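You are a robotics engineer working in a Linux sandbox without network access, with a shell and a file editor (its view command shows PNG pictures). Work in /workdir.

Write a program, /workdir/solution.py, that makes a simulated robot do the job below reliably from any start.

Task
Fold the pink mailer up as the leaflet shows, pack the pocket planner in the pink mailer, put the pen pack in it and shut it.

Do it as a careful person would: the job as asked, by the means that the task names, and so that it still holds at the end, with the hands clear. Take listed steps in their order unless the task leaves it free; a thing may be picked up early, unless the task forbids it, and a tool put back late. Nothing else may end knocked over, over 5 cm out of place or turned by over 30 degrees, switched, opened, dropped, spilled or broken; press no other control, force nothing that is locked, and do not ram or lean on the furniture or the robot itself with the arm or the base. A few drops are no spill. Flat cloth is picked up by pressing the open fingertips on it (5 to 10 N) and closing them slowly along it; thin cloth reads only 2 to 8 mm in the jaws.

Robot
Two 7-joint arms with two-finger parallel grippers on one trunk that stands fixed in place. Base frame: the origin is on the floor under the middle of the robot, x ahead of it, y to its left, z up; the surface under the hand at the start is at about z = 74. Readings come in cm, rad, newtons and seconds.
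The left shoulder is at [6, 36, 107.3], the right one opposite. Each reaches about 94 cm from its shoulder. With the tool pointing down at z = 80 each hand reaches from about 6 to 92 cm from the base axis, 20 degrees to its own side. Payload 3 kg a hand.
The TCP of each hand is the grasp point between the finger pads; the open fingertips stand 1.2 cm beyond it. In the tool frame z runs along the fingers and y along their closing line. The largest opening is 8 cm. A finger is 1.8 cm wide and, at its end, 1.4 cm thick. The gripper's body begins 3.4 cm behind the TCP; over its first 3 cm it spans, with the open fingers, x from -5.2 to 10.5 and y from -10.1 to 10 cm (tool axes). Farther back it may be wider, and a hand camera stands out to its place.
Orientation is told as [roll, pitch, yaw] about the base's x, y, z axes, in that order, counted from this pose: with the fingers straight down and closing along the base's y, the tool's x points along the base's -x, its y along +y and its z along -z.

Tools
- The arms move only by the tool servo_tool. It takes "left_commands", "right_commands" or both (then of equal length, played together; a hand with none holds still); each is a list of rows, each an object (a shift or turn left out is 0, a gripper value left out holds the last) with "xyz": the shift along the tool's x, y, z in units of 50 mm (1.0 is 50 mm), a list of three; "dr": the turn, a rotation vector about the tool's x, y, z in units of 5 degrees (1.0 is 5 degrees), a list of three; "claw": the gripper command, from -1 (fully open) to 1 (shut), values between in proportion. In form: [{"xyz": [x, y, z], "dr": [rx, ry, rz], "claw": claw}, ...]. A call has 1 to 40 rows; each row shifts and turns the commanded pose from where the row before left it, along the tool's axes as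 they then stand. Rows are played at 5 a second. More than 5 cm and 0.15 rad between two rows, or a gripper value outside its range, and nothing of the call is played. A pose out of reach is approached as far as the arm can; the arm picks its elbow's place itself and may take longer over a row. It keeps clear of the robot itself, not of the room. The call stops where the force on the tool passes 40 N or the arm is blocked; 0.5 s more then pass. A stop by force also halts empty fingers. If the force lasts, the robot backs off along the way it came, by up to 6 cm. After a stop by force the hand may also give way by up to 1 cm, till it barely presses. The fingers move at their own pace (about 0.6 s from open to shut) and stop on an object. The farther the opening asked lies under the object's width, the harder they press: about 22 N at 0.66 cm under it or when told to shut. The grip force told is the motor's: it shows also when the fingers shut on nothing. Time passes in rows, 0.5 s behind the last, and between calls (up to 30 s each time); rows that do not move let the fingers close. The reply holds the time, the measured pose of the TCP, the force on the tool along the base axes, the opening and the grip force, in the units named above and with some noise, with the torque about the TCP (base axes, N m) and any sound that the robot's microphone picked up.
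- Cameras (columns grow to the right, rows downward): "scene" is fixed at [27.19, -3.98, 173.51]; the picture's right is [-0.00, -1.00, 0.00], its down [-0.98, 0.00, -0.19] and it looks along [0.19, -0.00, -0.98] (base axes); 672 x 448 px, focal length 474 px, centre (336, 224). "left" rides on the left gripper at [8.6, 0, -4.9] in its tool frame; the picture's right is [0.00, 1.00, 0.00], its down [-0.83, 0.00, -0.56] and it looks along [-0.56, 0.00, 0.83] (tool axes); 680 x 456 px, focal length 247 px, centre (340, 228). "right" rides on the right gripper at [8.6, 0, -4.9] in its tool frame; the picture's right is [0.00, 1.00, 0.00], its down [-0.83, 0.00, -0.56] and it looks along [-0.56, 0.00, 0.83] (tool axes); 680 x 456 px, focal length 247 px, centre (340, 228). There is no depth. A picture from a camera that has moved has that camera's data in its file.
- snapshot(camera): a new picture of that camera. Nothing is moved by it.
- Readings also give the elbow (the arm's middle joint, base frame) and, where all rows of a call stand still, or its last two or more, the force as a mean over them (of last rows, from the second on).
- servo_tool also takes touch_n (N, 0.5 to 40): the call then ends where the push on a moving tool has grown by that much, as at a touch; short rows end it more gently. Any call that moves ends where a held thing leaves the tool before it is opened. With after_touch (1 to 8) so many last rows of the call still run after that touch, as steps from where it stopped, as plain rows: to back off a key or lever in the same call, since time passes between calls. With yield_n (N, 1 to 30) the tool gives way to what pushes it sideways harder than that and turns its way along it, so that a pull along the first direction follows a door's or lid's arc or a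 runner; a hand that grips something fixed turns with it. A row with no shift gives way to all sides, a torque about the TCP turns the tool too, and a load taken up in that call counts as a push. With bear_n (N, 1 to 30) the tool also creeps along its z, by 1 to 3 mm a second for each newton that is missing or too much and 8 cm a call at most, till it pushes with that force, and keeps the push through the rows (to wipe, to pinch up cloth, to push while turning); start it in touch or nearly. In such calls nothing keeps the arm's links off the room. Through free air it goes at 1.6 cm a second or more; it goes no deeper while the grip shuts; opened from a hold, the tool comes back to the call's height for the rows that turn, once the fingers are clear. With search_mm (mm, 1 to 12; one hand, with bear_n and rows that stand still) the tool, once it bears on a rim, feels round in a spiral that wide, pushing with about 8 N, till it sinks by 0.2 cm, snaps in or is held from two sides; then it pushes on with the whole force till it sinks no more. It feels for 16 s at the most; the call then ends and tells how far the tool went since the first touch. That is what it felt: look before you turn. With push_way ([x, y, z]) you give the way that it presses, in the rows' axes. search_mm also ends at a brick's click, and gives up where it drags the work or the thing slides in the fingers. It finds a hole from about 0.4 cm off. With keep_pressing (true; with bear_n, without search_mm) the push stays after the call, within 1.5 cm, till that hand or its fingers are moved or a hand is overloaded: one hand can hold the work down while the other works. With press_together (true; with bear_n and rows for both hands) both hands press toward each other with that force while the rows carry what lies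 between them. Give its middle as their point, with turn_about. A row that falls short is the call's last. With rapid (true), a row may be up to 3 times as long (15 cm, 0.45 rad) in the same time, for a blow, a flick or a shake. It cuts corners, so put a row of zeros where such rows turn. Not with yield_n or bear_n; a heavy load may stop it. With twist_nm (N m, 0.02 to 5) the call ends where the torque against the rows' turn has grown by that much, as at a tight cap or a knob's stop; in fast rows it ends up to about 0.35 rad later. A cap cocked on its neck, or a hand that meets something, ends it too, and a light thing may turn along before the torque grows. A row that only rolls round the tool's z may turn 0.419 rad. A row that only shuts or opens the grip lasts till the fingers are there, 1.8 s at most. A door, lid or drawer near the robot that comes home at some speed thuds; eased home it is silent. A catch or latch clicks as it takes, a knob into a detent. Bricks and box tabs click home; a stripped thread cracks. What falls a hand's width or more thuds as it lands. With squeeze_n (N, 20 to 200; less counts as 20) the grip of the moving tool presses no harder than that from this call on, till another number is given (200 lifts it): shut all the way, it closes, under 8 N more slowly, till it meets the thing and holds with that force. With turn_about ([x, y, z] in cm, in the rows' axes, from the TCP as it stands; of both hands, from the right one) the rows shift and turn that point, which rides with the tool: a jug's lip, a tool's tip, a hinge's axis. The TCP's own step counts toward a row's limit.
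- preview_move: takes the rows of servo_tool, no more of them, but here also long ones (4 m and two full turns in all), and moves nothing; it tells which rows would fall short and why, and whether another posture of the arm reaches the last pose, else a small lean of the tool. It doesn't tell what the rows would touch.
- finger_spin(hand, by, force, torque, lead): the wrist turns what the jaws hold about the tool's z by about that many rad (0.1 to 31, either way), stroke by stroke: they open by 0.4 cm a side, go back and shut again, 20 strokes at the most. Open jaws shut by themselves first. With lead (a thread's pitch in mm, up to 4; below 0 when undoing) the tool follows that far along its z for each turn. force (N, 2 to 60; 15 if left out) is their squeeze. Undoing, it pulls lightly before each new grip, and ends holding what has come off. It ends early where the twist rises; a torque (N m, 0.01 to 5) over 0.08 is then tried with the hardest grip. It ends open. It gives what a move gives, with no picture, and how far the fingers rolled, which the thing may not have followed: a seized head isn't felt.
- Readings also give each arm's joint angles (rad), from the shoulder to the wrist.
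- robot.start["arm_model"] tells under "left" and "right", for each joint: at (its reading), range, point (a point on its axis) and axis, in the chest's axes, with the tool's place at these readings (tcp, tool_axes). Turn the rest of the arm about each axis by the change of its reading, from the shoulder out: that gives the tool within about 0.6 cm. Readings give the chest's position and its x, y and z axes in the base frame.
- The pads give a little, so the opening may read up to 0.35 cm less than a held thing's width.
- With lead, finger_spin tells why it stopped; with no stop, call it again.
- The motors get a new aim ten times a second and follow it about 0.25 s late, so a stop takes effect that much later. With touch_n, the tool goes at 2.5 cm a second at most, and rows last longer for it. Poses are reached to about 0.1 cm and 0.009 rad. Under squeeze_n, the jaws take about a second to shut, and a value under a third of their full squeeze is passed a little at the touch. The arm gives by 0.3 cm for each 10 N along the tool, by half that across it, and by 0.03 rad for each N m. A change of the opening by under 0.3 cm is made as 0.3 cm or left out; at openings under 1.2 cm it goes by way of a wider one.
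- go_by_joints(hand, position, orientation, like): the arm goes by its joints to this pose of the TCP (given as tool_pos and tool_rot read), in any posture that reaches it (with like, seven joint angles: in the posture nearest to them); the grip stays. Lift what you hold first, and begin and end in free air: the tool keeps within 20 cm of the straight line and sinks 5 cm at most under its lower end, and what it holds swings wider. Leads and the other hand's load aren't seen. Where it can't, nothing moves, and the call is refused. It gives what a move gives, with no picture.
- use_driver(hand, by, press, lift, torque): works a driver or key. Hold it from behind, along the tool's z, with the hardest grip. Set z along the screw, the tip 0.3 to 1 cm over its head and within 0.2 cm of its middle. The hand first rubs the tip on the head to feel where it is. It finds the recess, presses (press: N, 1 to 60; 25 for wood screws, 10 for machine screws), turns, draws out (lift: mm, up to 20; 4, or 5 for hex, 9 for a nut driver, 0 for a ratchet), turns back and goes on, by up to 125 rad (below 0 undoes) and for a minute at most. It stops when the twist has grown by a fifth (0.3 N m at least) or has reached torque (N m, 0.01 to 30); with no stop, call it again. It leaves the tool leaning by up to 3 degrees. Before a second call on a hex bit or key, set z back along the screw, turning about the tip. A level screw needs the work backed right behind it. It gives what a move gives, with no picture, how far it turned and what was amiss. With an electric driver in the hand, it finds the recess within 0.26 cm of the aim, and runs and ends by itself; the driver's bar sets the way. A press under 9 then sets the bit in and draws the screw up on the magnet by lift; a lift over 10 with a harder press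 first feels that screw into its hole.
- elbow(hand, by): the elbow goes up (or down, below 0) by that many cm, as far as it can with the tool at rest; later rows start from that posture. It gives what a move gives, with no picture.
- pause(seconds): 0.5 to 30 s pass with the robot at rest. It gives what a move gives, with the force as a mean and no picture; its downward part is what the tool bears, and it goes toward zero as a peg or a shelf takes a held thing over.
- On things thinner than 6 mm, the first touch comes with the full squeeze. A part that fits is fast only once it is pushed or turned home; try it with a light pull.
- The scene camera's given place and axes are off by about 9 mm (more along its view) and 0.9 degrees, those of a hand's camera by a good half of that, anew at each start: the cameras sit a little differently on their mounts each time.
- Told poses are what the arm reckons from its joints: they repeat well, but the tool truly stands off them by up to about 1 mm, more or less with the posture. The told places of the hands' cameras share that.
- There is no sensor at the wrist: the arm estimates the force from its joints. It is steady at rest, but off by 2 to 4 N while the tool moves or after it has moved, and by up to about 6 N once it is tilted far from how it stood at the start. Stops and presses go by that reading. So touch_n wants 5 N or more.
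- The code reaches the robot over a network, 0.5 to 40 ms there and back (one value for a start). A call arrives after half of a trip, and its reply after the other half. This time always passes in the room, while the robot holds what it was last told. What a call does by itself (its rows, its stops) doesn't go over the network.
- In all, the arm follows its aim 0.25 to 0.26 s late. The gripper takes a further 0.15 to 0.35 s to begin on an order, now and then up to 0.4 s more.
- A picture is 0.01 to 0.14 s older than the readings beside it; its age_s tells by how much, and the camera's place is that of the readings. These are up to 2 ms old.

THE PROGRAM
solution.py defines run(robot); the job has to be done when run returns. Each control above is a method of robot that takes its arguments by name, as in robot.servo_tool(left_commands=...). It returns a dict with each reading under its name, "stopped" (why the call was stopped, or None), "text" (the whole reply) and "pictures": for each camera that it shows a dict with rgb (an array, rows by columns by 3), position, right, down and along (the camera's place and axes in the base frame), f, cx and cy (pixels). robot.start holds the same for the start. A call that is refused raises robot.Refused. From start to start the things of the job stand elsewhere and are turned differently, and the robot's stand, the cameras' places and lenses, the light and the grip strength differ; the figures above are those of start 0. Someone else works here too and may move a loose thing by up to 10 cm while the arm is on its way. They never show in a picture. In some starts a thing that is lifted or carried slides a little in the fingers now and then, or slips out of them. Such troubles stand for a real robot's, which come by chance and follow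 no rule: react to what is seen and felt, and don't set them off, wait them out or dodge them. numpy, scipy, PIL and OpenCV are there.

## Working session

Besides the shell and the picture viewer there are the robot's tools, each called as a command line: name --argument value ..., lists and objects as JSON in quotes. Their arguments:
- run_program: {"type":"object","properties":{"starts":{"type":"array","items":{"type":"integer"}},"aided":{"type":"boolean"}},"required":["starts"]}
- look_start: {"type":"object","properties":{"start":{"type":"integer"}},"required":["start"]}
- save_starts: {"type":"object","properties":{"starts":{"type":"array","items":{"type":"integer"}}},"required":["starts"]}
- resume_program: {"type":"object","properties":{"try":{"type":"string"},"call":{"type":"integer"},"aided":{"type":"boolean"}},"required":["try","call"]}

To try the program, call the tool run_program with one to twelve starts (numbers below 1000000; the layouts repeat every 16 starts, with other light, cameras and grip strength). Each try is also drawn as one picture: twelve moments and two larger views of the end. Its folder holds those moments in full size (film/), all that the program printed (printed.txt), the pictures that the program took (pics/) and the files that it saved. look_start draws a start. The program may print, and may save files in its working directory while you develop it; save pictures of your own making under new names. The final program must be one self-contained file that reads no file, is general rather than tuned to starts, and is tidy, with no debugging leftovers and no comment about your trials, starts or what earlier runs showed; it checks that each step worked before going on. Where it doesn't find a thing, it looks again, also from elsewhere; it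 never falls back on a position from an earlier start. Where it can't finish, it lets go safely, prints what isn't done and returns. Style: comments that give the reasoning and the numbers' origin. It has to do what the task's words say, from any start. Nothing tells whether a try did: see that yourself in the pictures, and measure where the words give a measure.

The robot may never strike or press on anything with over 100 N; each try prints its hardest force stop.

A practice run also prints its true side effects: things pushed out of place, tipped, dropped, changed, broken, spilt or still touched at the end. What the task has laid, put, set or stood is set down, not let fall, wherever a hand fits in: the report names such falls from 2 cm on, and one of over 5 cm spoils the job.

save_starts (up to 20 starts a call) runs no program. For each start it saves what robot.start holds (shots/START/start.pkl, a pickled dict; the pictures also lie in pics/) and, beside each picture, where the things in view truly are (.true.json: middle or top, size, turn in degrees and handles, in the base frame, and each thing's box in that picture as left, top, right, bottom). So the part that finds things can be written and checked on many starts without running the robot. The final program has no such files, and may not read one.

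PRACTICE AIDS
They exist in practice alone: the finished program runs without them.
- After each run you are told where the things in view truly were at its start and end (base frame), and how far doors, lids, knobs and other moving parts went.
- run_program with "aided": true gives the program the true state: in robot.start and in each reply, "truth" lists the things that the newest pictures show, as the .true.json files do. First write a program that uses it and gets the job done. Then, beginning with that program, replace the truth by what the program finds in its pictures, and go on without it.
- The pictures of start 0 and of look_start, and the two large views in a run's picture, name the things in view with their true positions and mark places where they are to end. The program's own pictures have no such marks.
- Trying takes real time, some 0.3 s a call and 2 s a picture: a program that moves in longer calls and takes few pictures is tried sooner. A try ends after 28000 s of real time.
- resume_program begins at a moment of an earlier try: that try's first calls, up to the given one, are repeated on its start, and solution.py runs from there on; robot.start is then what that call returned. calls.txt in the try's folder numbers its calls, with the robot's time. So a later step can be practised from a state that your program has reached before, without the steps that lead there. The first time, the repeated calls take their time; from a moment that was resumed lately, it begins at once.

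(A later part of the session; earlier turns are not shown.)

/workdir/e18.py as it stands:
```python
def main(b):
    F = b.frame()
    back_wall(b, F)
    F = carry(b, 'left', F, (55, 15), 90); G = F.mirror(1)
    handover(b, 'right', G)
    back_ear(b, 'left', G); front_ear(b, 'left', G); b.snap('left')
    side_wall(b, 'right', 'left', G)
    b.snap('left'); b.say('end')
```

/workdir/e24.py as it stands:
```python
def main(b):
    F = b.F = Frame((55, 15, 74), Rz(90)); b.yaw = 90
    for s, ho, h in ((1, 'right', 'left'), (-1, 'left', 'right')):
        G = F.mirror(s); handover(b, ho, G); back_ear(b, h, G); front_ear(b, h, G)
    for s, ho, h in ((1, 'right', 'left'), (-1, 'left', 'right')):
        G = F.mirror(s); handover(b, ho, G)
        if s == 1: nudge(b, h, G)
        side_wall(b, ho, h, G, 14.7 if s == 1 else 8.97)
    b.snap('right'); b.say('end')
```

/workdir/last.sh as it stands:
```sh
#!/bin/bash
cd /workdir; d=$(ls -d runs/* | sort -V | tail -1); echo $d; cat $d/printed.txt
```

resume_program --try "044_start1" --call 48 --aided true

```text
start 1: the program ran to its end; ended at 268 s after 47 calls; force stops 0; side effects: order box front is still touched; order box right side is still touched; order box right inner is still touched; picture: runs/053_start1/film.png
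truly, at the start (base frame, cm): pink mailer middle [54.0, 7.7, 74.1], turned 6.0 degrees; pocket planner middle [54.4, -24.8, 75.2], turned -108.0 degrees; pink mailer inside top [54.0, 8.1, 74.3], turned 6.0 degrees; pen pack middle [63.6, -28.1, 75.2], turned -113.0 degrees; pink mailer back wall middle [53.1, 16.1, 74.1], turned to -0.0 degrees (shut 90.0, open 0.0); pink mailer lid middle [52.2, 24.2, 74.1], turned to -0.0 degrees (shut 90.0, open 0.0); pink mailer left back ear middle [42.3, 14.7, 74.1], turned to 0.0 degrees (shut 90.0, open 0.0); pink mailer right back ear middle [63.9, 17.1, 74.1], turned to 0.0 degrees (shut 90.0, open 0.0); pink mailer left lid wing middle [42.4, 23.2, 74.1], turned to 0.0 degrees (shut 90.0, open 0.0); pink mailer right lid wing middle [62.0, 25.3, 74.1], turned to 0.0 degrees (shut 90.0, open 0.0); pink mailer left outer wall middle [42.3, 6.4, 74.1], turned to -0.0 degrees (shut 90.0, open 0.0); pink mailer tuck flap middle [51.3, 32.0, 74.1], turned to -0.0 degrees (shut 90.0, open 0.0); pink mailer right outer wall middle [65.8, 9.1, 74.1], turned to -0.0 degrees (shut 90.0, open 0.0); pink mailer left wall top middle [39.0, 6.1, 74.1], turned to 0.0 degrees (shut 90.0, open 0.0); pink mailer front wall middle [54.9, -0.5, 74.1], turned to 0.0 degrees (shut 90.0, open 0.0); pink mailer right wall top middle [69.0, 9.4, 74.1], turned to 0.0 degrees (shut 90.0, open 0.0)
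truly, at the end (base frame, cm): pink mailer middle [54.9, 15.1, 74.2], turned 90.0 degrees; pink mailer inside top [54.5, 15.1, 74.3], turned 90.0 degrees; pink mailer right inner wall middle [54.9, 23.0, 77.6], turned to 122.1 degrees (shut 90.0, open 0.0); pink mailer right outer wall middle [54.9, 23.9, 77.1], turned to 90.3 degrees (shut 90.0, open 0.0); pink mailer right front ear middle [57.9, 23.6, 77.0], turned to 89.8 degrees (shut 90.0, open 0.0); pink mailer right back ear middle [51.2, 23.6, 77.4], turned to 89.9 degrees (shut 90.0, open 0.0); pink mailer left front ear middle [57.9, 6.7, 77.0], turned to 93.0 degrees (shut 90.0, open 0.0); pink mailer front wall middle [60.3, 15.1, 77.1], turned to 89.4 degrees (shut 90.0, open 0.0); pink mailer left outer wall middle [54.8, 3.3, 74.2], turned to 0.7 degrees (shut 90.0, open 0.0); pink mailer left back ear middle [51.1, 6.1, 77.4], turned to 78.1 degrees (shut 90.0, open 0.0); pink mailer back wall middle [48.8, 15.1, 77.1], turned to 77.8 degrees (shut 90.0, open 0.0); pink mailer right lid wing middle [47.1, 24.9, 85.1], turned to -0.8 degrees (shut 90.0, open 0.0); pink mailer left wall top middle [54.8, 0.0, 74.2], turned to 0.3 degrees (shut 90.0, open 0.0); pink mailer lid middle [47.1, 15.1, 85.1], turned to 0.4 degrees (shut 90.0, open 0.0); pink mailer left inner wall middle [54.8, -3.2, 74.3], turned to 0.2 degrees (shut 90.0, open 0.0); pink mailer left lid wing middle [46.9, 5.2, 85.1], turned to -4.7 degrees (shut 90.0, open 0.0)
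truly, parts that move: pink mailer back wall turns from 90 (shut) to 0 (open) degrees: -0 at the start, -0 to 137.2 on the way, 77.8 at the end; pink mailer lid turns from 90 (shut) to 0 (open) degrees: -0 at the start, -0.9 to 11.6 on the way, 0.4 at the end; pink mailer left back ear turns from 90 (shut) to 0 (open) degrees: 0 at the start, 0 to 156.7 on the way, 78.1 at the end; pink mailer right back ear turns from 90 (shut) to 0 (open) degrees: 0 at the start, -0.5 to 156.1 on the way, 89.9 at the end; pink mailer left lid wing turns from 90 (shut) to 0 (open) degrees: 0 at the start, -17.9 to 0.6 on the way, -4.7 at the end; pink mailer right lid wing turns from 90 (shut) to 0 (open) degrees: 0 at the start, -0.9 to 0.3 on the way, -0.8 at the end; pink mailer left outer wall turns from 90 (shut) to 0 (open) degrees: -0 at the start, -0 to 10.5 on the way, 0.7 at the end; pink mailer tuck flap turns from 90 (shut) to 0 (open) degrees: -0 at the start, -0 to 6.9 on the way, 1.5 at the end
left forearm leant on something, up to 9 N
be2 #24 L[5.0 -5.4 3.2] F[0 1 -1] g0.27 R[-10.2 3.7 2.4] F[-0 0 1] g7.98 M[-0.0 0.2 0.2] 0 t0 F=89 B=74 rf=94 lb=157 rb=78
be back #26 L[5.0 -5.4 3.2] F[0 -1 1] g0.27 R[-15.9 3.2 9.4] F[1 1 0] g7.98 M[-0.0 0.1 0.2] 0 t0 F=90 B=62 rf=94 lb=78 rb=78
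fe #28 L[5.1 -5.4 3.2] F[0 -0 -0] g0.27 R[-10.2 -2.9 2.4] F[-0 2 0] g7.98 M[-0.0 0.1 0.2] 0 t0 F=90 B=65 lf=161 rf=94 lb=78 rb=78
fe back #30 L[5.1 -5.4 3.2] F[0 -0 -0] g0.27 R[-15.9 -2.5 9.4] F[-0 0 -1] g7.98 M[-0.0 0.1 0.2] 0 t0 F=90 B=65 lf=93 rf=94 lb=78 rb=78
handed #34 L[17.5 -5.0 14.7] F[-2 -1 -2] g2.48 R[-5.1 -5.4 3.2] F[1 -0 -1] g0.27 M[-0.1 0.1 0.2] 0 t0 F=89 B=65 lf=93 rf=94 lb=78
nudged #36 L[6.1 3.2 18.8] F[3 5 1] g0.00 R[-5.4 -5.6 3.2] F[-4 -4 -0] g0.34 M[0.1 -0.4 0.3] -4 t1 F=88 B=90 L=12 T=7 lf=93 rf=94 lb=78 lW=-18
eased #37 L[6.0 12.1 18.8] F[-1 0 -2] g0.00 R[-5.1 -5.4 3.2] F[0 -1 0] g0.27 M[-0.1 0.1 0.2] 0 t0 F=89 B=79 lf=93 rf=94 lb=78 lW=-5
rolled #40 L[23.9 0.4 11.0] F[-2 2 -2] g0.00 R[-5.9 -5.4 5.1] F[0 -0 -1] g0.27 M[-0.3 0.1 2.5] 1 t13 F=84 B=77 lf=93 rf=94 lb=78 lO=10 lW=-5
under #41 L[20.6 0.4 3.8] F[1 1 -2] g0.00 R[-6.0 -5.4 5.1] F[0 -1 -1] g0.27 M[-0.4 0.1 2.5] 1 t13 F=84 B=77 lf=93 rf=94 lb=78 rb=78 lO=10
raised #42 L[10.4 -0.0 10.3] F[2 0 0] g0.00 R[-5.1 -5.4 3.3] F[-0 -0 0] g0.27 M[-0.0 0.2 0.2] 1 t0 F=89 B=76 lf=93 rf=94 lb=78 rb=88 rO=84 rT=6 rI=5
level #43 L[8.9 -0.0 6.5] F[-0 -0 2] g7.10 R[-5.1 -5.4 3.2] F[-0 -0 -2] g0.27 M[-0.1 0.2 0.2] 1 t0 F=89 B=76 lf=93 rf=94 lb=78 rb=99 rO=90 rT=68 rI=22
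30 #44 L[7.6 0.0 4.2] F[-1 0 3] g6.13 R[-5.1 -5.4 3.2] F[-0 0 -1] g0.27 M[-0.1 0.2 0.2] 1 t0 F=89 B=76 lf=93 rf=94 lb=78 rb=94 rO=89 rT=63 rI=61
60 #45 L[7.9 -0.1 3.1] F[-3 -1 4] g3.63 R[-5.0 -5.3 3.2] F[2 -0 -1] g0.27 M[-0.0 0.1 0.1] 0 t0 F=89 B=76 lf=93 rf=94 lb=78 rb=89 rO=88 rT=57 rI=92
near #46 L[8.2 0.0 2.8] F[-6 -2 0] g1.68 R[-4.9 -5.3 3.3] F[4 1 1] g0.27 M[0.1 0.2 0.2] 0 t0 F=89 B=77 lf=93 rf=91 lb=78 rb=89 rO=90 rT=53 rI=114
  NOTE 47 STOP stopped in row 5 (left hand): the held thing left the tool; the commanded pose is now the measured o
pinch #47 L[8.3 -0.1 2.5] F[-1 -1 1] g1.20 R[-5.0 -5.3 3.2] F[1 -1 -1] g0.27 M[0.1 0.1 0.2] 0 t0 F=89 B=78 lf=93 rf=90 lb=78 rb=90 rO=90 rT=52 rI=122
FAIL #47 L[8.3 -0.1 2.5] F[-1 -1 1] g1.20 R[-5.0 -5.3 3.2] F[1 -1 -1] g0.27 M[0.1 0.1 0.2] 0 t0 F=89 B=78 lf=93 rf=90 lb=78 rb=90 rO=90 rT=52 rI=122
[[-0.703, 0.73, 0.852, 2.265, -1.045, 0.607, -2.189], [-1.862, -1.035, 2.368, 1.614, 1.456, 0.901, -1.78]]
```

```bash
cd /workdir; ./last.sh | cut -c1-200 | head -16; ls runs/053*/film
```

```text
runs/053_start1
handed #4 L[17.7 -4.8 14.6] F[-0 0 -2] g2.48 R[-5.1 -5.3 3.3] F[0 0 4] g0.27 M[-0.1 0.2 0.2] 0 t0 F=90 B=70
fork #5 L[12.2 6.5 2.9] F[1 1 -0] g3.97 R[-5.0 -5.3 3.3] F[1 0 4] g0.27 M[-0.1 0.2 0.2] 0 t0 F=90 B=70
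be1 #6 L[7.0 2.7 3.0] F[2 1 1] g4.01 R[-5.3 -5.4 3.3] F[-2 -1 2] g0.29 M[-0.4 0.2 0.1] 1 t0 F=89 B=82 rb=92
be1 back #7 L[13.8 2.5 9.2] F[0 0 -2] g3.97 R[-5.1 -5.3 3.3] F[0 0 3] g0.27 M[-0.1 0.2 0.1] 0 t0 F=90 B=78 rb=44
be2 #9 L[10.2 3.7 2.3] F[-0 2 -0] g7.96 R[-5.1 -5.3 3.3] F[0 0 3] g0.27 M[-0.1 0.2 0.1] 1 t0 F=90 B=74 rb=156
be back #11 L[15.8 3.2 9.5] F[-2 1 -3] g7.98 R[-5.1 -5.3 3.3] F[1 -0 2] g0.27 M[-0.1 0.2 0.1] 0 t0 F=89 B=63 rb=78
fe #13 L[10.2 -3.0 2.4] F[-0 -1 -1] g7.96 R[-5.1 -5.3 3.2] F[-1 1 3] g0.27 M[-0.2 0.2 0.1] 0 t0 F=89 B=64 rf=163 rb=78
fe back #15 L[15.8 -2.5 9.4] F[0 1 -0] g7.98 R[-5.1 -5.3 3.2] F[-0 0 3] g0.27 M[-0.1 0.2 0.2] 0 t0 F=90 B=64 rf=94 rb=78
handed #19 L[5.0 -5.4 3.2] F[0 1 -1] g0.27 R[-17.6 -4.9 14.8] F[0 -0 -1] g2.48 M[-0.1 0.1 0.2] 0 t0 F=89 B=64 rf=94 rb=78
fork #20 L[5.0 -5.4 3.2] F[-1 -0 0] g0.27 R[-12.2 6.5 3.0] F[-1 -1 -2] g3.99 M[-0.0 0.1 0.2] 0 t0 F=89 B=65 rf=94 rb=78
  NOTE 21 the left forearm leant on something, up to 12 N
be1 #21 L[5.1 -5.4 3.2] F[1 -1 -1] g0.27 R[-7.1 2.6 3.0] F[-3 -1 1] g4.01 M[-0.0 0.1 0.2] 0 t0 F=89 B=83 L=4 rf=94 lb=104 rb=78
  NOTE 22 the left forearm leant on something, up to 9 N
be1 back #22 L[5.0 -5.4 3.2] F[1 -1 -1] g0.27 R[-13.8 2.6 9.3] F[-0 -0 -2] g3.99 M[-0.0 0.1 0.2] 0 t0 F=89 B=83 rf=94 lb=51 rb=78
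  NOTE 23 the left forearm leant on something, up to 9 N
00_94s.png
01_106s.png
02_113s.png
03_131s.png
04_139s.png
05_160s.png
06_172s.png
07_197s.png
08_209s.png
09_233s.png
10_246s.png
11_268s.png
```

View /workdir/runs/053_start1/film.png

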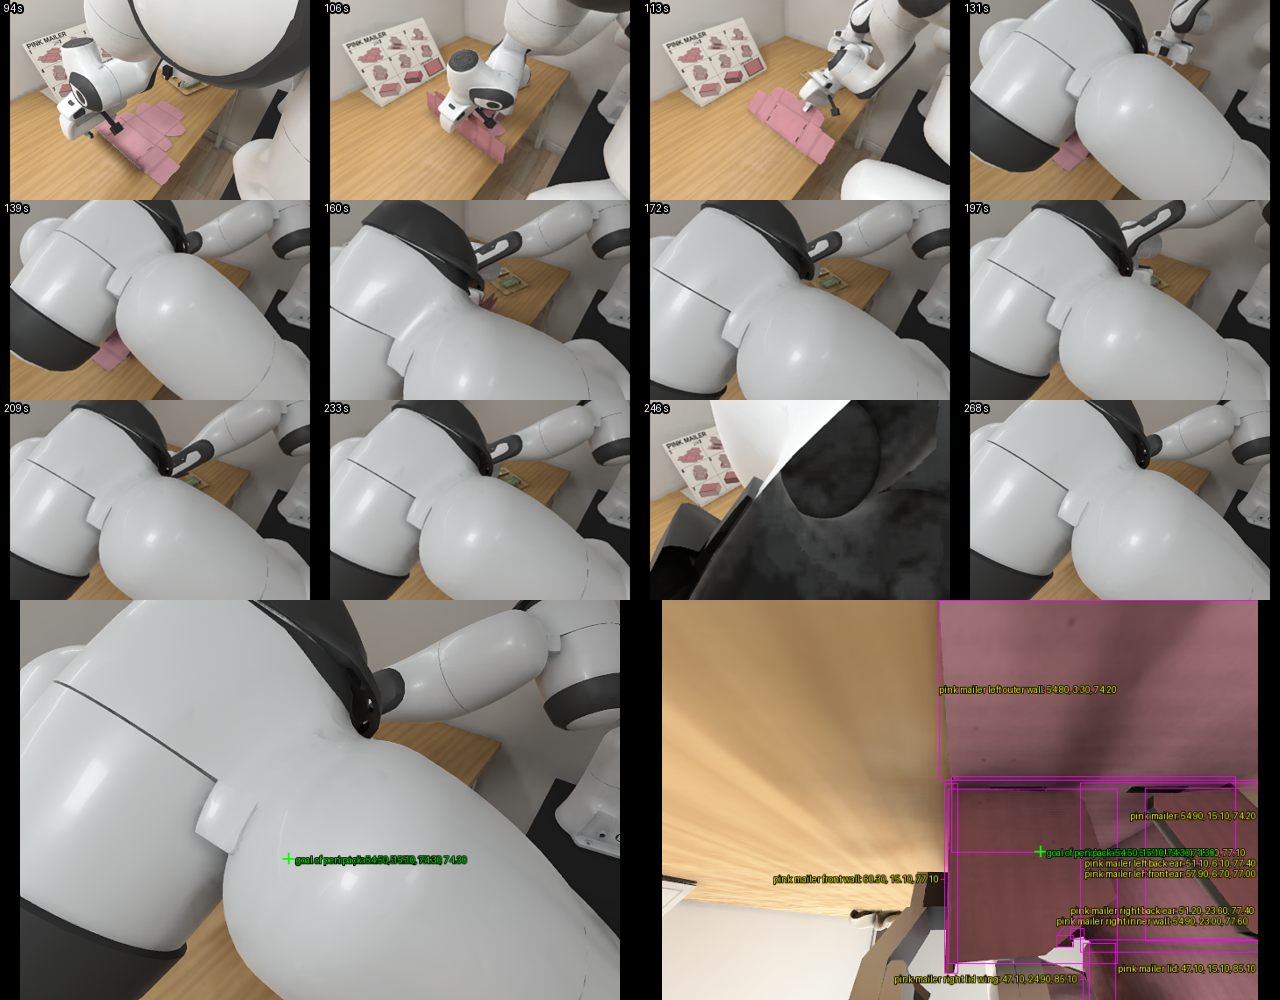

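```bash
cd /workdir; ls; wc -l lib.py st1.py st2.py st3.py e17.py e18.py e24.py mysim.py kin.py; cat lib.py
```

```text
e1.py
e10.py
e11.py
e12.py
e13.py
e14.py
e15.py
e16.py
e17.py
e18.py
e19.py
e2.py
e20.py
e21.py
e22.py
e23.py
e24.py
e3.py
e4.py
e5.py
e6.py
e7.py
e8.py
e9.py
fit2.py
fit3.py
fit4.py
fitmeet.py
g1.py
g2.py
g3.py
g4.py
kin.py
last.sh
lib.py
lib0.py
lib1.py
meet2.pkl
mysim.py
pics
runs
s1.pkl
s2.pkl
s3.pkl
shots
solution.py
st1.py
st2.py
st3.py
start0
t1.py
t2.py
t3.py
t4.py
t5.py
t6.py
t7.py
v
  128 lib.py
   70 st1.py
   31 st2.py
   63 st3.py
    9 e17.py
    8 e18.py
    9 e24.py
  173 mysim.py
   72 kin.py
  563 total
import numpy as np, cv2, pickle
from scipy.spatial.transform import Rotation as Rot
np.set_printoptions(precision=2, suppress=True, linewidth=200)
R0 = np.diag([-1., 1., -1.])
def Rx(d): return Rot.from_euler('x', d, degrees=True).as_matrix()
def Ry(d): return Rot.from_euler('y', d, degrees=True).as_matrix()
def Rz(d): return Rot.from_euler('z', d, degrees=True).as_matrix()
def V(*a): return np.array(a, float)
def sd(a): return np.sin(np.radians(a))
def cd(a): return np.cos(np.radians(a))
def wrap(a): return (a + 180) % 360 - 180
def span(a, b, step): return np.linspace(a, b, int(np.ceil(abs(b - a) / step - 1e-9)) + 1)
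CAM = V(8.6, 0, -4.9)
TIP = 1.23
H = ('left', 'right')
SH = {'front wall': 'F', 'back wall': 'B', 'lid': 'L', 'tuck flap': 'T', 'left front ear': 'lf', 'right front ear': 'rf', 'left back ear': 'lb', 'right back ear': 'rb',
      'left outer wall': 'lO', 'left wall top': 'lT', 'left inner wall': 'lI', 'right outer wall': 'rO', 'right wall top': 'rT', 'right inner wall': 'rI', 'left lid wing': 'lW', 'right lid wing': 'rW'}
def ori(az, lean=0, lean_az=None):
    """camera (tool x) toward azimuth az; the hand leans by lean toward azimuth lean_az"""
    if lean_az is None: lean_az = az
    return Rz(lean_az) @ Ry(lean) @ Rz(-lean_az) @ Rz(az - 180) @ R0
def azimuth(v): return np.degrees(np.arctan2(v[1], v[0]))
def easy_az(h, p):
    side = 1 if h == 'left' else -1
    return 180 - 50 * side + 1.3 * azimuth(p - V(6, 36 * side, 0))
def twist(h, p, R): return wrap(azimuth(R[:, 0]) - easy_az(h, p))
class Fail(Exception): pass
class Frame:
    def __init__(s, o, M): s.o = np.array(o, float); s.M = M
    def sub(s, o=(0, 0, 0), turn=0): return Frame(s.pt(o), s.M @ Rz(turn))
    def mirror(s, side): return Frame(s.o, s.M @ np.diag([side, 1., 1.]))
    def pt(s, p): return s.o + s.M @ np.array(p, float)
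    def local(s, p): return s.M.T @ (np.array(p, float) - s.o)
    def __call__(s, p, R, gap=None, pt=(0, 0, 0)):
        """waypoint that puts the tool point pt (from the tip centre) at p"""
        tcp = s.pt(np.array(p, float) - R @ (np.array(pt, float) + V(0, 0, TIP)))
        return (tcp, s.M @ R @ np.diag([1, np.sign(np.linalg.det(s.M)), 1]), gap)
class Bot:
    def __init__(s, robot):
        s.r = robot; s.last = robot.start; s.cmd = {}; s.n = 0; s.T = {}; s.F = Frame((0, 0, 74), np.eye(3))
        for h in H: s.sync(h)
        s.read()
    def read(s): s.T = {x['name']: x for x in (s.last.get('truth') or [])}
    def frame(s):
        m = s.T['pink mailer']; yaw = m['yaw']
        P = [(t['pivot'], n) for n, t in s.T.items() if 'axis' in t and n[12:] in ('front wall', 'back wall', 'left outer wall', 'right outer wall')]
        if P:
            es = [wrap(np.degrees(np.arctan2(s.T[n]['axis'][1], s.T[n]['axis'][0])) - yaw + 45) % 90 - 45 for p, n in P]
            yaw += np.clip(np.mean(es), -.5, .5)
        s.F = Frame((m['centre'][0], m['centre'][1], 74), Rz(yaw)); s.yaw = yaw
        return s.F
    def sync(s, h): s.cmd[h] = s.pose(h)
    def pose(s, h): return np.array(s.last[h + '_tool_pos'], float), Rot.from_euler('xyz', s.last[h + '_tool_rot']).as_matrix() @ R0
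    def tip(s, h):
        p, R = s.pose(h); return p + TIP * R[:, 2]
    def force(s, h): return np.array(s.last[h + '_wrist_force'])
    def go(s, moves, step=4.0, turn=0.13, say=None, hold=0, ok=False, **kw):
        W = {h: list(w) for h, w in moves.items()}
        K = max(len(w) for w in W.values())
        for h in W: W[h] += [W[h][-1]] * (K - len(W[h]))
        rows = {h: [] for h in W}; ends = {h: [] for h in W}; cur = {h: s.cmd[h] for h in W}
        for k in range(K):
            rv = {h: Rot.from_matrix(cur[h][1].T @ W[h][k][1]).as_rotvec() for h in W}
            n = max(1, int(np.ceil(max(max(np.linalg.norm(W[h][k][0] - cur[h][0]) / step, np.linalg.norm(rv[h]) / turn) for h in W) - 1e-6)))
            for h in W:
                p, R = cur[h]; d = (W[h][k][0] - p) / n
                for i in range(n):
                    row = {'xyz': list(R.T @ d / 5), 'dr': list(np.degrees(rv[h] / n) / 5)}
                    if W[h][k][2] is not None: row['claw'] = float(1 - W[h][k][2] / 4)
                    rows[h].append(row); R = R @ Rot.from_rotvec(rv[h] / n).as_matrix(); p = p + d
                    ends[h].append((p, R))
                cur[h] = (p, R)
        for h in W:
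            rows[h] += [{}] * hold; ends[h] += [ends[h][-1]] * hold
        N = len(rows[h]); notes = []
        for i in range(0, N, 40):
            s.last = s.r.servo_tool(**{h + '_commands': rows[h][i:i + 40] for h in W}, **kw); s.n += 1
            for h in W: s.cmd[h] = ends[h][min(N, i + 40) - 1]
            notes += [l for l in s.last['text'].split('\n') if l and not any(k in l.split(':')[0] for k in ('time_s', 'tool_pos', 'tool_rot', 'wrist_force', 'mean force', 'torque', 'finger_gap', 'grip_force', 'joint angles', 'elbow', 'chest', 'joints allow', 'stops so far', 'stopped in'))]
            if s.last['stopped']:
                notes.append('STOP ' + s.last['stopped'][:100])
                for h in W: s.sync(h)
                break
            if 'out of reach' in s.last['text']:
                for h in W: s.sync(h)
                break
        if notes: print('  NOTE', s.n, *notes)
        s.read()
        if say is not None: s.say(say)
        if not ok and 'touch_n' not in kw and (s.last['stopped'] or 'out of reach' in s.last['text']): s.say('FAIL'); print([s.last[h + '_joint angles'] for h in H]); raise Fail
        return s.last
    def travel(s, moves, **kw):
        """free-air move that turns each wrist the way its last joint allows"""
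        out = {}
        for h, way in moves.items():
            (p0, Ra), (p1, Rb, gap) = s.cmd[h], way[0]
            a0, a1 = (easy_az(h, p) + twist(h, p, R) for p, R in ((p0, Ra), (p1, Rb)))
            Ra, Rb = Rz(-a0) @ Ra, Rz(-a1) @ Rb; rv = Rot.from_matrix(Ra.T @ Rb).as_rotvec()
            out[h] = [(p0 + (p1 - p0) * t, Rz(a0 + (a1 - a0) * t) @ Ra @ Rot.from_rotvec(rv * t).as_matrix(), gap) for t in (1 / 3, 2 / 3)] + list(way)
        return s.go(out, **kw)
    def pause(s, t):
        s.last = s.r.pause(seconds=t); s.n += 1; s.read()
        if 'heard' in s.last['text']: print('  NOTE', [l for l in s.last['text'].split('\n') if 'heard' in l])
    def ang(s): return {SH[n[12:]]: t['now'] for n, t in s.T.items() if n[12:] in SH}
    def say(s, txt=''):
        m = s.T.get('pink mailer'); a = s.ang(); f = lambda v, d=1: '[' + ' '.join('%.*f' % (d, x) for x in v) + ']'
        print('%s #%d' % (txt, s.n), *['%s%s F%s g%.2f' % (h[0].upper(), f(s.F.local(s.tip(h))), f(s.F.M.T @ s.force(h), 0), s.last[h + '_finger_gap']) for h in H],
              '' if not m else 'M%s %.0f t%s' % (f(s.F.local(m['centre'])), wrap(m['yaw'] - s.yaw), m['tilt']), ' '.join('%s=%.0f' % (k, a[k]) for k in SH.values() if k in a and abs(a[k]) > 1.5))
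    def snap(s, c, name=None):
        s.last = dict(s.last, **s.r.snapshot(camera=c)); s.n += 1; s.read()
        p = s.last['pictures'][c]
        if name: pickle.dump(dict(p, truth=s.T), open(name + '.pkl', 'wb'))
        return p
    def overview(s, c=None):
        if c is None: c = s.frame().pt((0, 5, 0))
        s.travel({'left': [(V(*c[:2], 74) + V(2, 0, 28), Ry(30) @ R0, 8)], 'right': [(V(45, -30, 105), R0, 8)]})
        s.snap('left'); return s.frame()
BOARD = .29
FRONT = V(-.9, 0, 0)     # fingertip edge on the side away from the camera
def blend(keys, step):
    out = []
    for a, c in zip(keys, keys[1:]):
        a, c = V(*a), V(*c)
        out += [a + (c - a) * t for t in span(0, 1, step / max(step, np.abs(c - a).max()))[1:]]
    return out
def run(robot):
    try: main(Bot(robot))
    except Fail: pass
```

```bash
cd /workdir; cat st1.py st2.py
```

```text
def press(b, h, F, p, az, lean, gap, force=20, lean_az=None, high=8):
    R = ori(az, lean, lean_az); p = V(p[0], p[1], BOARD + .9 * abs(sd(lean)))
    b.go({h: [F(p + V(0, 0, high), R, gap), F(p + V(0, 0, .8), R)]})
    b.go({h: [F(p - V(0, 0, force / 25), R)]}, step=.4)
def release(b, h, up=8):
    p, R = b.cmd[h]
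    b.go({h: [(p + V(0, 0, 1.5), R, None), (p + V(0, 0, up), R, None)]}, step=2)
def lift_edge(b, h, E, r, lean=12, bite=.4, top=55, say=None):
    """E: origin on the hinge, the panel reaches out along -y to r. Ends with the panel at 50 degrees on the finger."""
    g = 6.5; w = g / 2 + .7
    A = V(-.9, -w, 0); B = V(-.9, w, 0)
    def P(x, a, rr): return V(x, -rr * cd(a), rr * sd(a))
    def Q(lean, roll, yaw): return Rz(yaw) @ Ry(-roll) @ ori(-90, lean)
    def finger(pt): 
        p, R = b.pose(h); return E.local(p + R @ (pt + V(0, 0, TIP)))
    R = Q(-lean, -4, 6); rr = r - bite; out = P(w, 0, r + .6)
    b.go({h: [E(out + V(0, 0, 3), R, g, A), E(out + V(0, 0, .5), R, g, A)]})
    b.go({h: [E(out + V(0, 0, -.1), R, g, A), E(P(w, 0, rr) + V(0, 0, -.05), R, g, A)]}, step=.25, say=say)
    b.go({h: [E(P(w, 8 * t, rr), Q(-lean, -4 + 5 * t, 6), g, A) for t in (.25, .5, .75, 1)]}, say=say)
    at = finger(A); sag = V(0, 0, rr * sd(8) - at[2])
    edge = np.hypot(at[1], at[2]) - .18
    if say is not None: print(' edge %.2f' % (edge - r), end='')
    a1 = np.degrees(.95 / r); roll = 4
    rr = edge - bite + .1
    b.go({h: [E(P(w, a1, rr) + sag, Q(-lean, roll, y), g, A) for y in (6, 3, 1, -1)]}, say=say)
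    way = []
    for a in span(a1, top, 2.5):
        u = np.interp(a, [30, 50], [1, 0])
        way.append(E(P(-w, a, rr - .15 + np.interp(a, [25, 45], [0, bite - .1])) + sag * u, Q(np.interp(a, [20, 55], [-lean, 40]), roll * u, np.interp(a, [a1, a1 + 6], [-2, -6]) * u), g, B - V(0, 0, .55)))
    b.go({h: way}, turn=.09, say=say)
def wall_way(E, a0, a1, r=4.8):
    way = []
    for a in span(a0, a1, 5):
        way.append(E(V(0, -r * cd(a) - .15 * sd(a), .15 + r * sd(a) - .15 * cd(a)), ori(-90, 40), None, FRONT))
    return way
def cage(b, F, yaw0, site, turn, end=None, z=.12, step=.7):
    """One stroke. site: where the pivot is turned; returns the turn made"""
    pivot = V(0, 4.5, 0); best = None
    for s in (1, -1):
        P = [V(-s * 14.6, -7.2, 0), V(s * 8.85, 22.7, 0)]
        for L, R in (P, P[::-1]):
            psi = wrap(yaw0 + np.degrees(np.arctan2(*(L - R)[1::-1])) - 90)
            if not -68 <= psi <= 45: continue
            t = np.clip(psi + turn, -68, 45) - psi
            score = abs(t) - .05 * abs(psi + t + 10)
            if best is None or score > best[0]: best = (score, t, L, R)
    _, t, L, R = best
    def at(p, a): G = Frame((p[0], p[1], 74), Rz(yaw0 + a)); return G.sub(-pivot)
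    az = {h: min((0, 180), key=lambda a: max(abs(twist(h, *G(q, ori(a))[:2])) for G in (F, at(site, t / 2), at(site, t)))) for h, q in (('left', L), ('right', R))}
    def both(Gs, z, out=0): return {h: [G(q + out * np.sign(q) + V(0, 0, z), ori(az[h]), 0) for G in Gs] for h, q in (('left', L), ('right', R))}
    b.travel(both([F], 12)); b.go(both([F], .8)); b.go(both([F], z), step=.4, say='down')
    b.go(both([at(site, 0)], z), step=step, ok=True, say='slid')
    Gs = [at(site, a) for a in span(0, t, 5)]
    if end is not None and abs(t - turn) < 1: Gs.append(at(end, t))
    b.go(both(Gs, z), step=step, ok=True, say='turned')
    b.go(both(Gs[-1:], .4, 1), step=.5); b.go(both(Gs[-1:], 12, 1))
    return t
def front_wall(b, F):
    E = F.sub((0, -5.4, 0))
    b.travel({'left': [F((0, -20, 15), ori(-90))], 'right': [F((0, 10, 15), ori(90))]})
    press(b, 'right', F, (0, 2.5), 90, 22, 6, 25)
    b.snap('left')
    for i in range(4):
        lift_edge(b, 'left', E, 5.75); b.say('lift')
        if b.ang()['F'] > 30: break
        b.go({'left': [E((0, -7, 6), ori(-90))]})
    b.go({'left': wall_way(E, 60, 125)}, say='over')
    b.pause(3)
    b.go({'left': wall_way(E, 120, 65) + [E((0, -6, 9), ori(-90, 20))]}, say='front')
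    release(b, 'right')
def swing(G, B, A, short=0, gap=None, out=0):
    K = Frame(G.pt((0, 5.4, .145)), G.M @ Rx(-B)).sub((0, short - 5.4, -.145))
    return grip(K, gap, out, A, 13, 2.5)
def back_wall(b, F, A0=75):
    G = F.mirror(-1)
    b.travel({'right': [F((3, 25, 15), ori(90))], 'left': [swing(G, 0, A0, 0, 4, 8)]})
    b.go({'left': [swing(G, 0, A0, 0, 4)]})
    b.go({'left': [swing(G, 0, A0, 0, 0)]}, hold=3, say='pinch')
    press(b, 'right', F, (1, 20.7), 90, 25, 6, 22)
    K = [(0, A0, 0), (10, 75, .3), (25, 70, .35), (45, 45, .3), (65, 10, .25), (95, -20, .25)]
    b.go({'left': [swing(G, *q) for q in blend(K, 5)]}, say='95')
    b.go({'right': [F((1, 21.5, 3), ori(90, 25)), F((1, 45, 14), ori(90, 20))]}, say='free')
    b.go({'left': [swing(G, *q) for q in blend([(95, -20, .25), (115, -10, .3), (137, -5, .35)], 5)]}, say='137')
    b.pause(8)
    b.go({'left': [swing(G, *q) for q in blend([(137, -5, .35), (100, 0, .1), (80, 15, 0), (40, 55, 0), (0, 90, 0)], 5)]}, say='back')
def carry(b, h, F, to, yaw):
    p, R = b.cmd[h]; K = Frame((*to, 74), Rz(yaw)); yaw0 = azimuth(F.M[:, 0]); turn = wrap(yaw - yaw0); way = []
    for t in span(0, 1, .2):
        N = Frame(F.o + (K.o - F.o) * t, Rz(yaw0 + turn * t))
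        way.append((N.pt(F.local(p) + V(0, 0, .4)), N.M @ F.M.T @ R, None))
    b.go({h: way + [(K.pt(F.local(p)), way[-1][1], None)]}, step=2.5)
    b.F = K; b.yaw = yaw; b.say('carried')
    return K
def handover(b, to, G):
    """hand 'to' takes the front wall on the -x side of G; the other lets go"""
    other = H[to == 'left']
    b.travel({to: [grip(G, 2.5, 16), grip(G, 2.5)]})
    b.go({to: [grip(G, 0)]}, hold=2)
    p, R = b.cmd[other]
    b.go({other: [(p, R, 2.5)]}, hold=1)
    b.go({other: [(p - 6 * R[:, 2], R, None), (G.pt((18, -5, 16)), R, None)]}, say='handed')
```

```bash
cd /workdir; cat st3.py e17.py e18.py e24.py; cat last.sh
```

```text
def grip(G, gap=None, out=0, wall=90, lean=25, z=3.25):
    """holder on the front wall, on the -x side of G"""
    W = Frame(G.pt((-5, -5.4, .145)), G.M @ Rx(90 - wall)); R = ori(180, lean)
    return W(V(0, 0, z) - out * R[:, 2], R, gap)
INNER = V(0, 4.7, 0)
def ear_way(G, s, y0, a0, a1, lean=0, r=3.7, z=2.6, up=0):
    """s = -1: front ear, +1: back ear"""
    way = []
    for e in span(a0, a1, 7.5):
        u, n = V(cd(e), -s * sd(e), 0), V(-sd(e), -s * cd(e), 0)
        way.append(G(V(8.48, y0, z + up) + r * u - (.145 + .7 * abs(sd(e)) + .9 * abs(cd(e))) * n, ori(-90, lean), 8, INNER))
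    return way
def front_ear(b, h, G, top=160):
    b.travel({h: ear_way(G, -1, -5.4, -15, -15, up=10) + ear_way(G, -1, -5.4, -15, -15)})
    b.go({h: ear_way(G, -1, -5.4, -15, top)}, say='fe')
    b.pause(4)
    b.go({h: ear_way(G, -1, -5.4, top, 65) + ear_way(G, -1, -5.4, 65, 65, up=7)}, say='fe back')
def back_ear(b, h, G, top=160):
    def fork(e, out=0, side=0):
        R = ori(-.6 * e, np.interp(e, [25, 65], [35, 17])); u, n = V(cd(e), -sd(e), 0), V(-sd(e), -cd(e), 0)
        return G(V(8.48, 6.4, 3.2) + 3.6 * u + side * n - out * R[:, 2], R, 4)
    b.travel({h: [fork(0, 12), fork(0)]}, say='fork')
    b.go({h: [fork(e, 0, 1.85) for e in span(0, 85, 7)]}, say='be1')
    b.go({h: [fork(e, 0, 1.85) for e in span(80, 50, 7)] + [fork(45), fork(45, 7)]}, say='be1 back')
    b.go({h: ear_way(G, 1, 6.3, 25, 25, 20, 4, up=6)}, hold=2)
    b.go({h: ear_way(G, 1, 6.3, 25, 25, 20, 4) + ear_way(G, 1, 6.1, 30, top, 20)}, say='be2')
    b.pause(4)
    b.go({h: ear_way(G, 1, 6.1, top, 65, 20) + ear_way(G, 1, 6.1, 65, 65, 20, up=7)}, say='be back')
def chain(O, phi, r):
    """point r along the inner wall's outer face"""
    d = lambda a: V(cd(a), 0, sd(a))
    return V(8.82, 0, .145) + 5.9 * d(O) + .67 * d(O + phi / 2) + r * d(O + phi) + .145 * d(O + phi - 90)
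def side_wall(b, ho, h, G, far=14.7):
    def rolled(a): return Frame(G.pt((-far, 0, 0)), G.M @ Ry(-a)).sub((far, 0, 0))
    def finger(K, p, lean, gap, edge): return K(p, ori(-90 + .5 * max(lean - 10, 0), lean, 0), gap, V(0, gap / 2 + 1.4 * edge, 0))
    roll = np.degrees(7 / (21.07 + far)); K = rolled(roll); e = G.local(K.pt((21.07, 0, 0)))
    b.travel({h: [finger(G, e + V(2.5, 0, 9), 35, 0, 1)]})
    b.go({ho: [grip(K)], h: [finger(G, e + V(2.5, 0, 5), 35, 0, 1)]}, say='rolled')
    b.go({h: [finger(G, e + V(1.5, 0, -2.2), 35, 0, 1), finger(G, e + V(-.9, 0, -2.2), 35, 0, 1)]}, step=1, say='under')
    Q = blend([(roll, 5, 0), (roll / 2, 25, 8), (0, 50, 20), (0, 75, 35)], 5)
    b.go({ho: [grip(rolled(a)) for a, O, phi in Q], h: [finger(rolled(a), chain(O, phi, 4.4), np.interp(O, [40, 75], [35, 10]), 0, 1) for a, O, phi in Q]}, say='raised')
    b.go({h: [finger(G, chain(O, phi, 4.4), lean, gap, 1) for O, phi, lean, gap in blend([(75, 35, 10, 0), (90, 50, 0, 6), (90, 90, 0, 7)], 5)]}, say='level')
    way = []
    for beta in span(0, 60, 7.5):
        p = chain(90, 90 + beta, np.interp(beta, [0, 30, 60], [3.4, 4.2, 3.7]))
        way.append(finger(G, p, 0, np.interp(beta, [0, 45, 60], [7, 10.3 - p[0], 9.8 - p[0]]) if beta > 0 else 7, 0))
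    b.go({h: way[:5]}, step=.5, say='30'); b.go({h: way[5:]}, step=.5, say='60')
    b.go({h: [G((x, 0, z), ori(-90), g) for x, z, g in blend([(7.9, 2.8, 3.6), (8.4, 3, 1.3)], .5)]}, say='near')
    def at(z, g=None): return G((8.48, 0, z), ori(-90), g)
    b.go({h: [at(2.6, 1.5), at(2.3, 1.0)]}, hold=3, say='pinch')
    heard = 0
    for i in range(8):
        b.go({h: [at(2.0), at(.65)] * 2}, step=.5, say='cycle', ok=True)
        heard += b.last['text'].count('click')
        if heard and G.local(b.tip(h))[2] < 1.68: break
    b.go({h: [at(2.3, 3)]}, hold=2)
    b.go({h: [at(9), G((16, 0, 14), ori(-90))]}, say='up')
def nudge(b, h, G, y=3):
    R = ori(0, 25)
    b.travel({h: [G((15, 3, 18), R, 0), G((15, 16, 19), R), G((6, 16, 19), R)]})
    b.go({h: [G((6, y, 19), R)]}, step=1.5, say='nudged')
    b.go({h: [G((6, 12, 19), R)]}, step=.6, say='eased')
    b.go({h: [G((18, 12, 19), R)]})
def main(b):
    F = b.overview()
    for i in range(4):
        cage(b, F, b.yaw, (56, 18), wrap(178 - b.yaw), (54, 18)); F = b.overview(V(54,18,0)); print(F.o, b.yaw)
        if abs(wrap(b.yaw - 178)) < 6: break
    front_wall(b, F); F = b.frame()
    b.travel({'right':[F((0,25,15),ori(90))],'left':[F((0,-10,15),ori(0))]}); b.snap('left'); F = b.frame()
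    back_wall(b, F)
    b.snap('left'); b.say('end')
def main(b):
    F = b.frame()
    back_wall(b, F)
    F = carry(b, 'left', F, (55, 15), 90); G = F.mirror(1)
    handover(b, 'right', G)
    back_ear(b, 'left', G); front_ear(b, 'left', G); b.snap('left')
    side_wall(b, 'right', 'left', G)
    b.snap('left'); b.say('end')
def main(b):
    F = b.F = Frame((55, 15, 74), Rz(90)); b.yaw = 90
    for s, ho, h in ((1, 'right', 'left'), (-1, 'left', 'right')):
        G = F.mirror(s); handover(b, ho, G); back_ear(b, h, G); front_ear(b, h, G)
    for s, ho, h in ((1, 'right', 'left'), (-1, 'left', 'right')):
        G = F.mirror(s); handover(b, ho, G)
        if s == 1: nudge(b, h, G)
        side_wall(b, ho, h, G, 14.7 if s == 1 else 8.97)
    b.snap('right'); b.say('end')
#!/bin/bash
cd /workdir; d=$(ls -d runs/* | sort -V | tail -1); echo $d; cat $d/printed.txt
```

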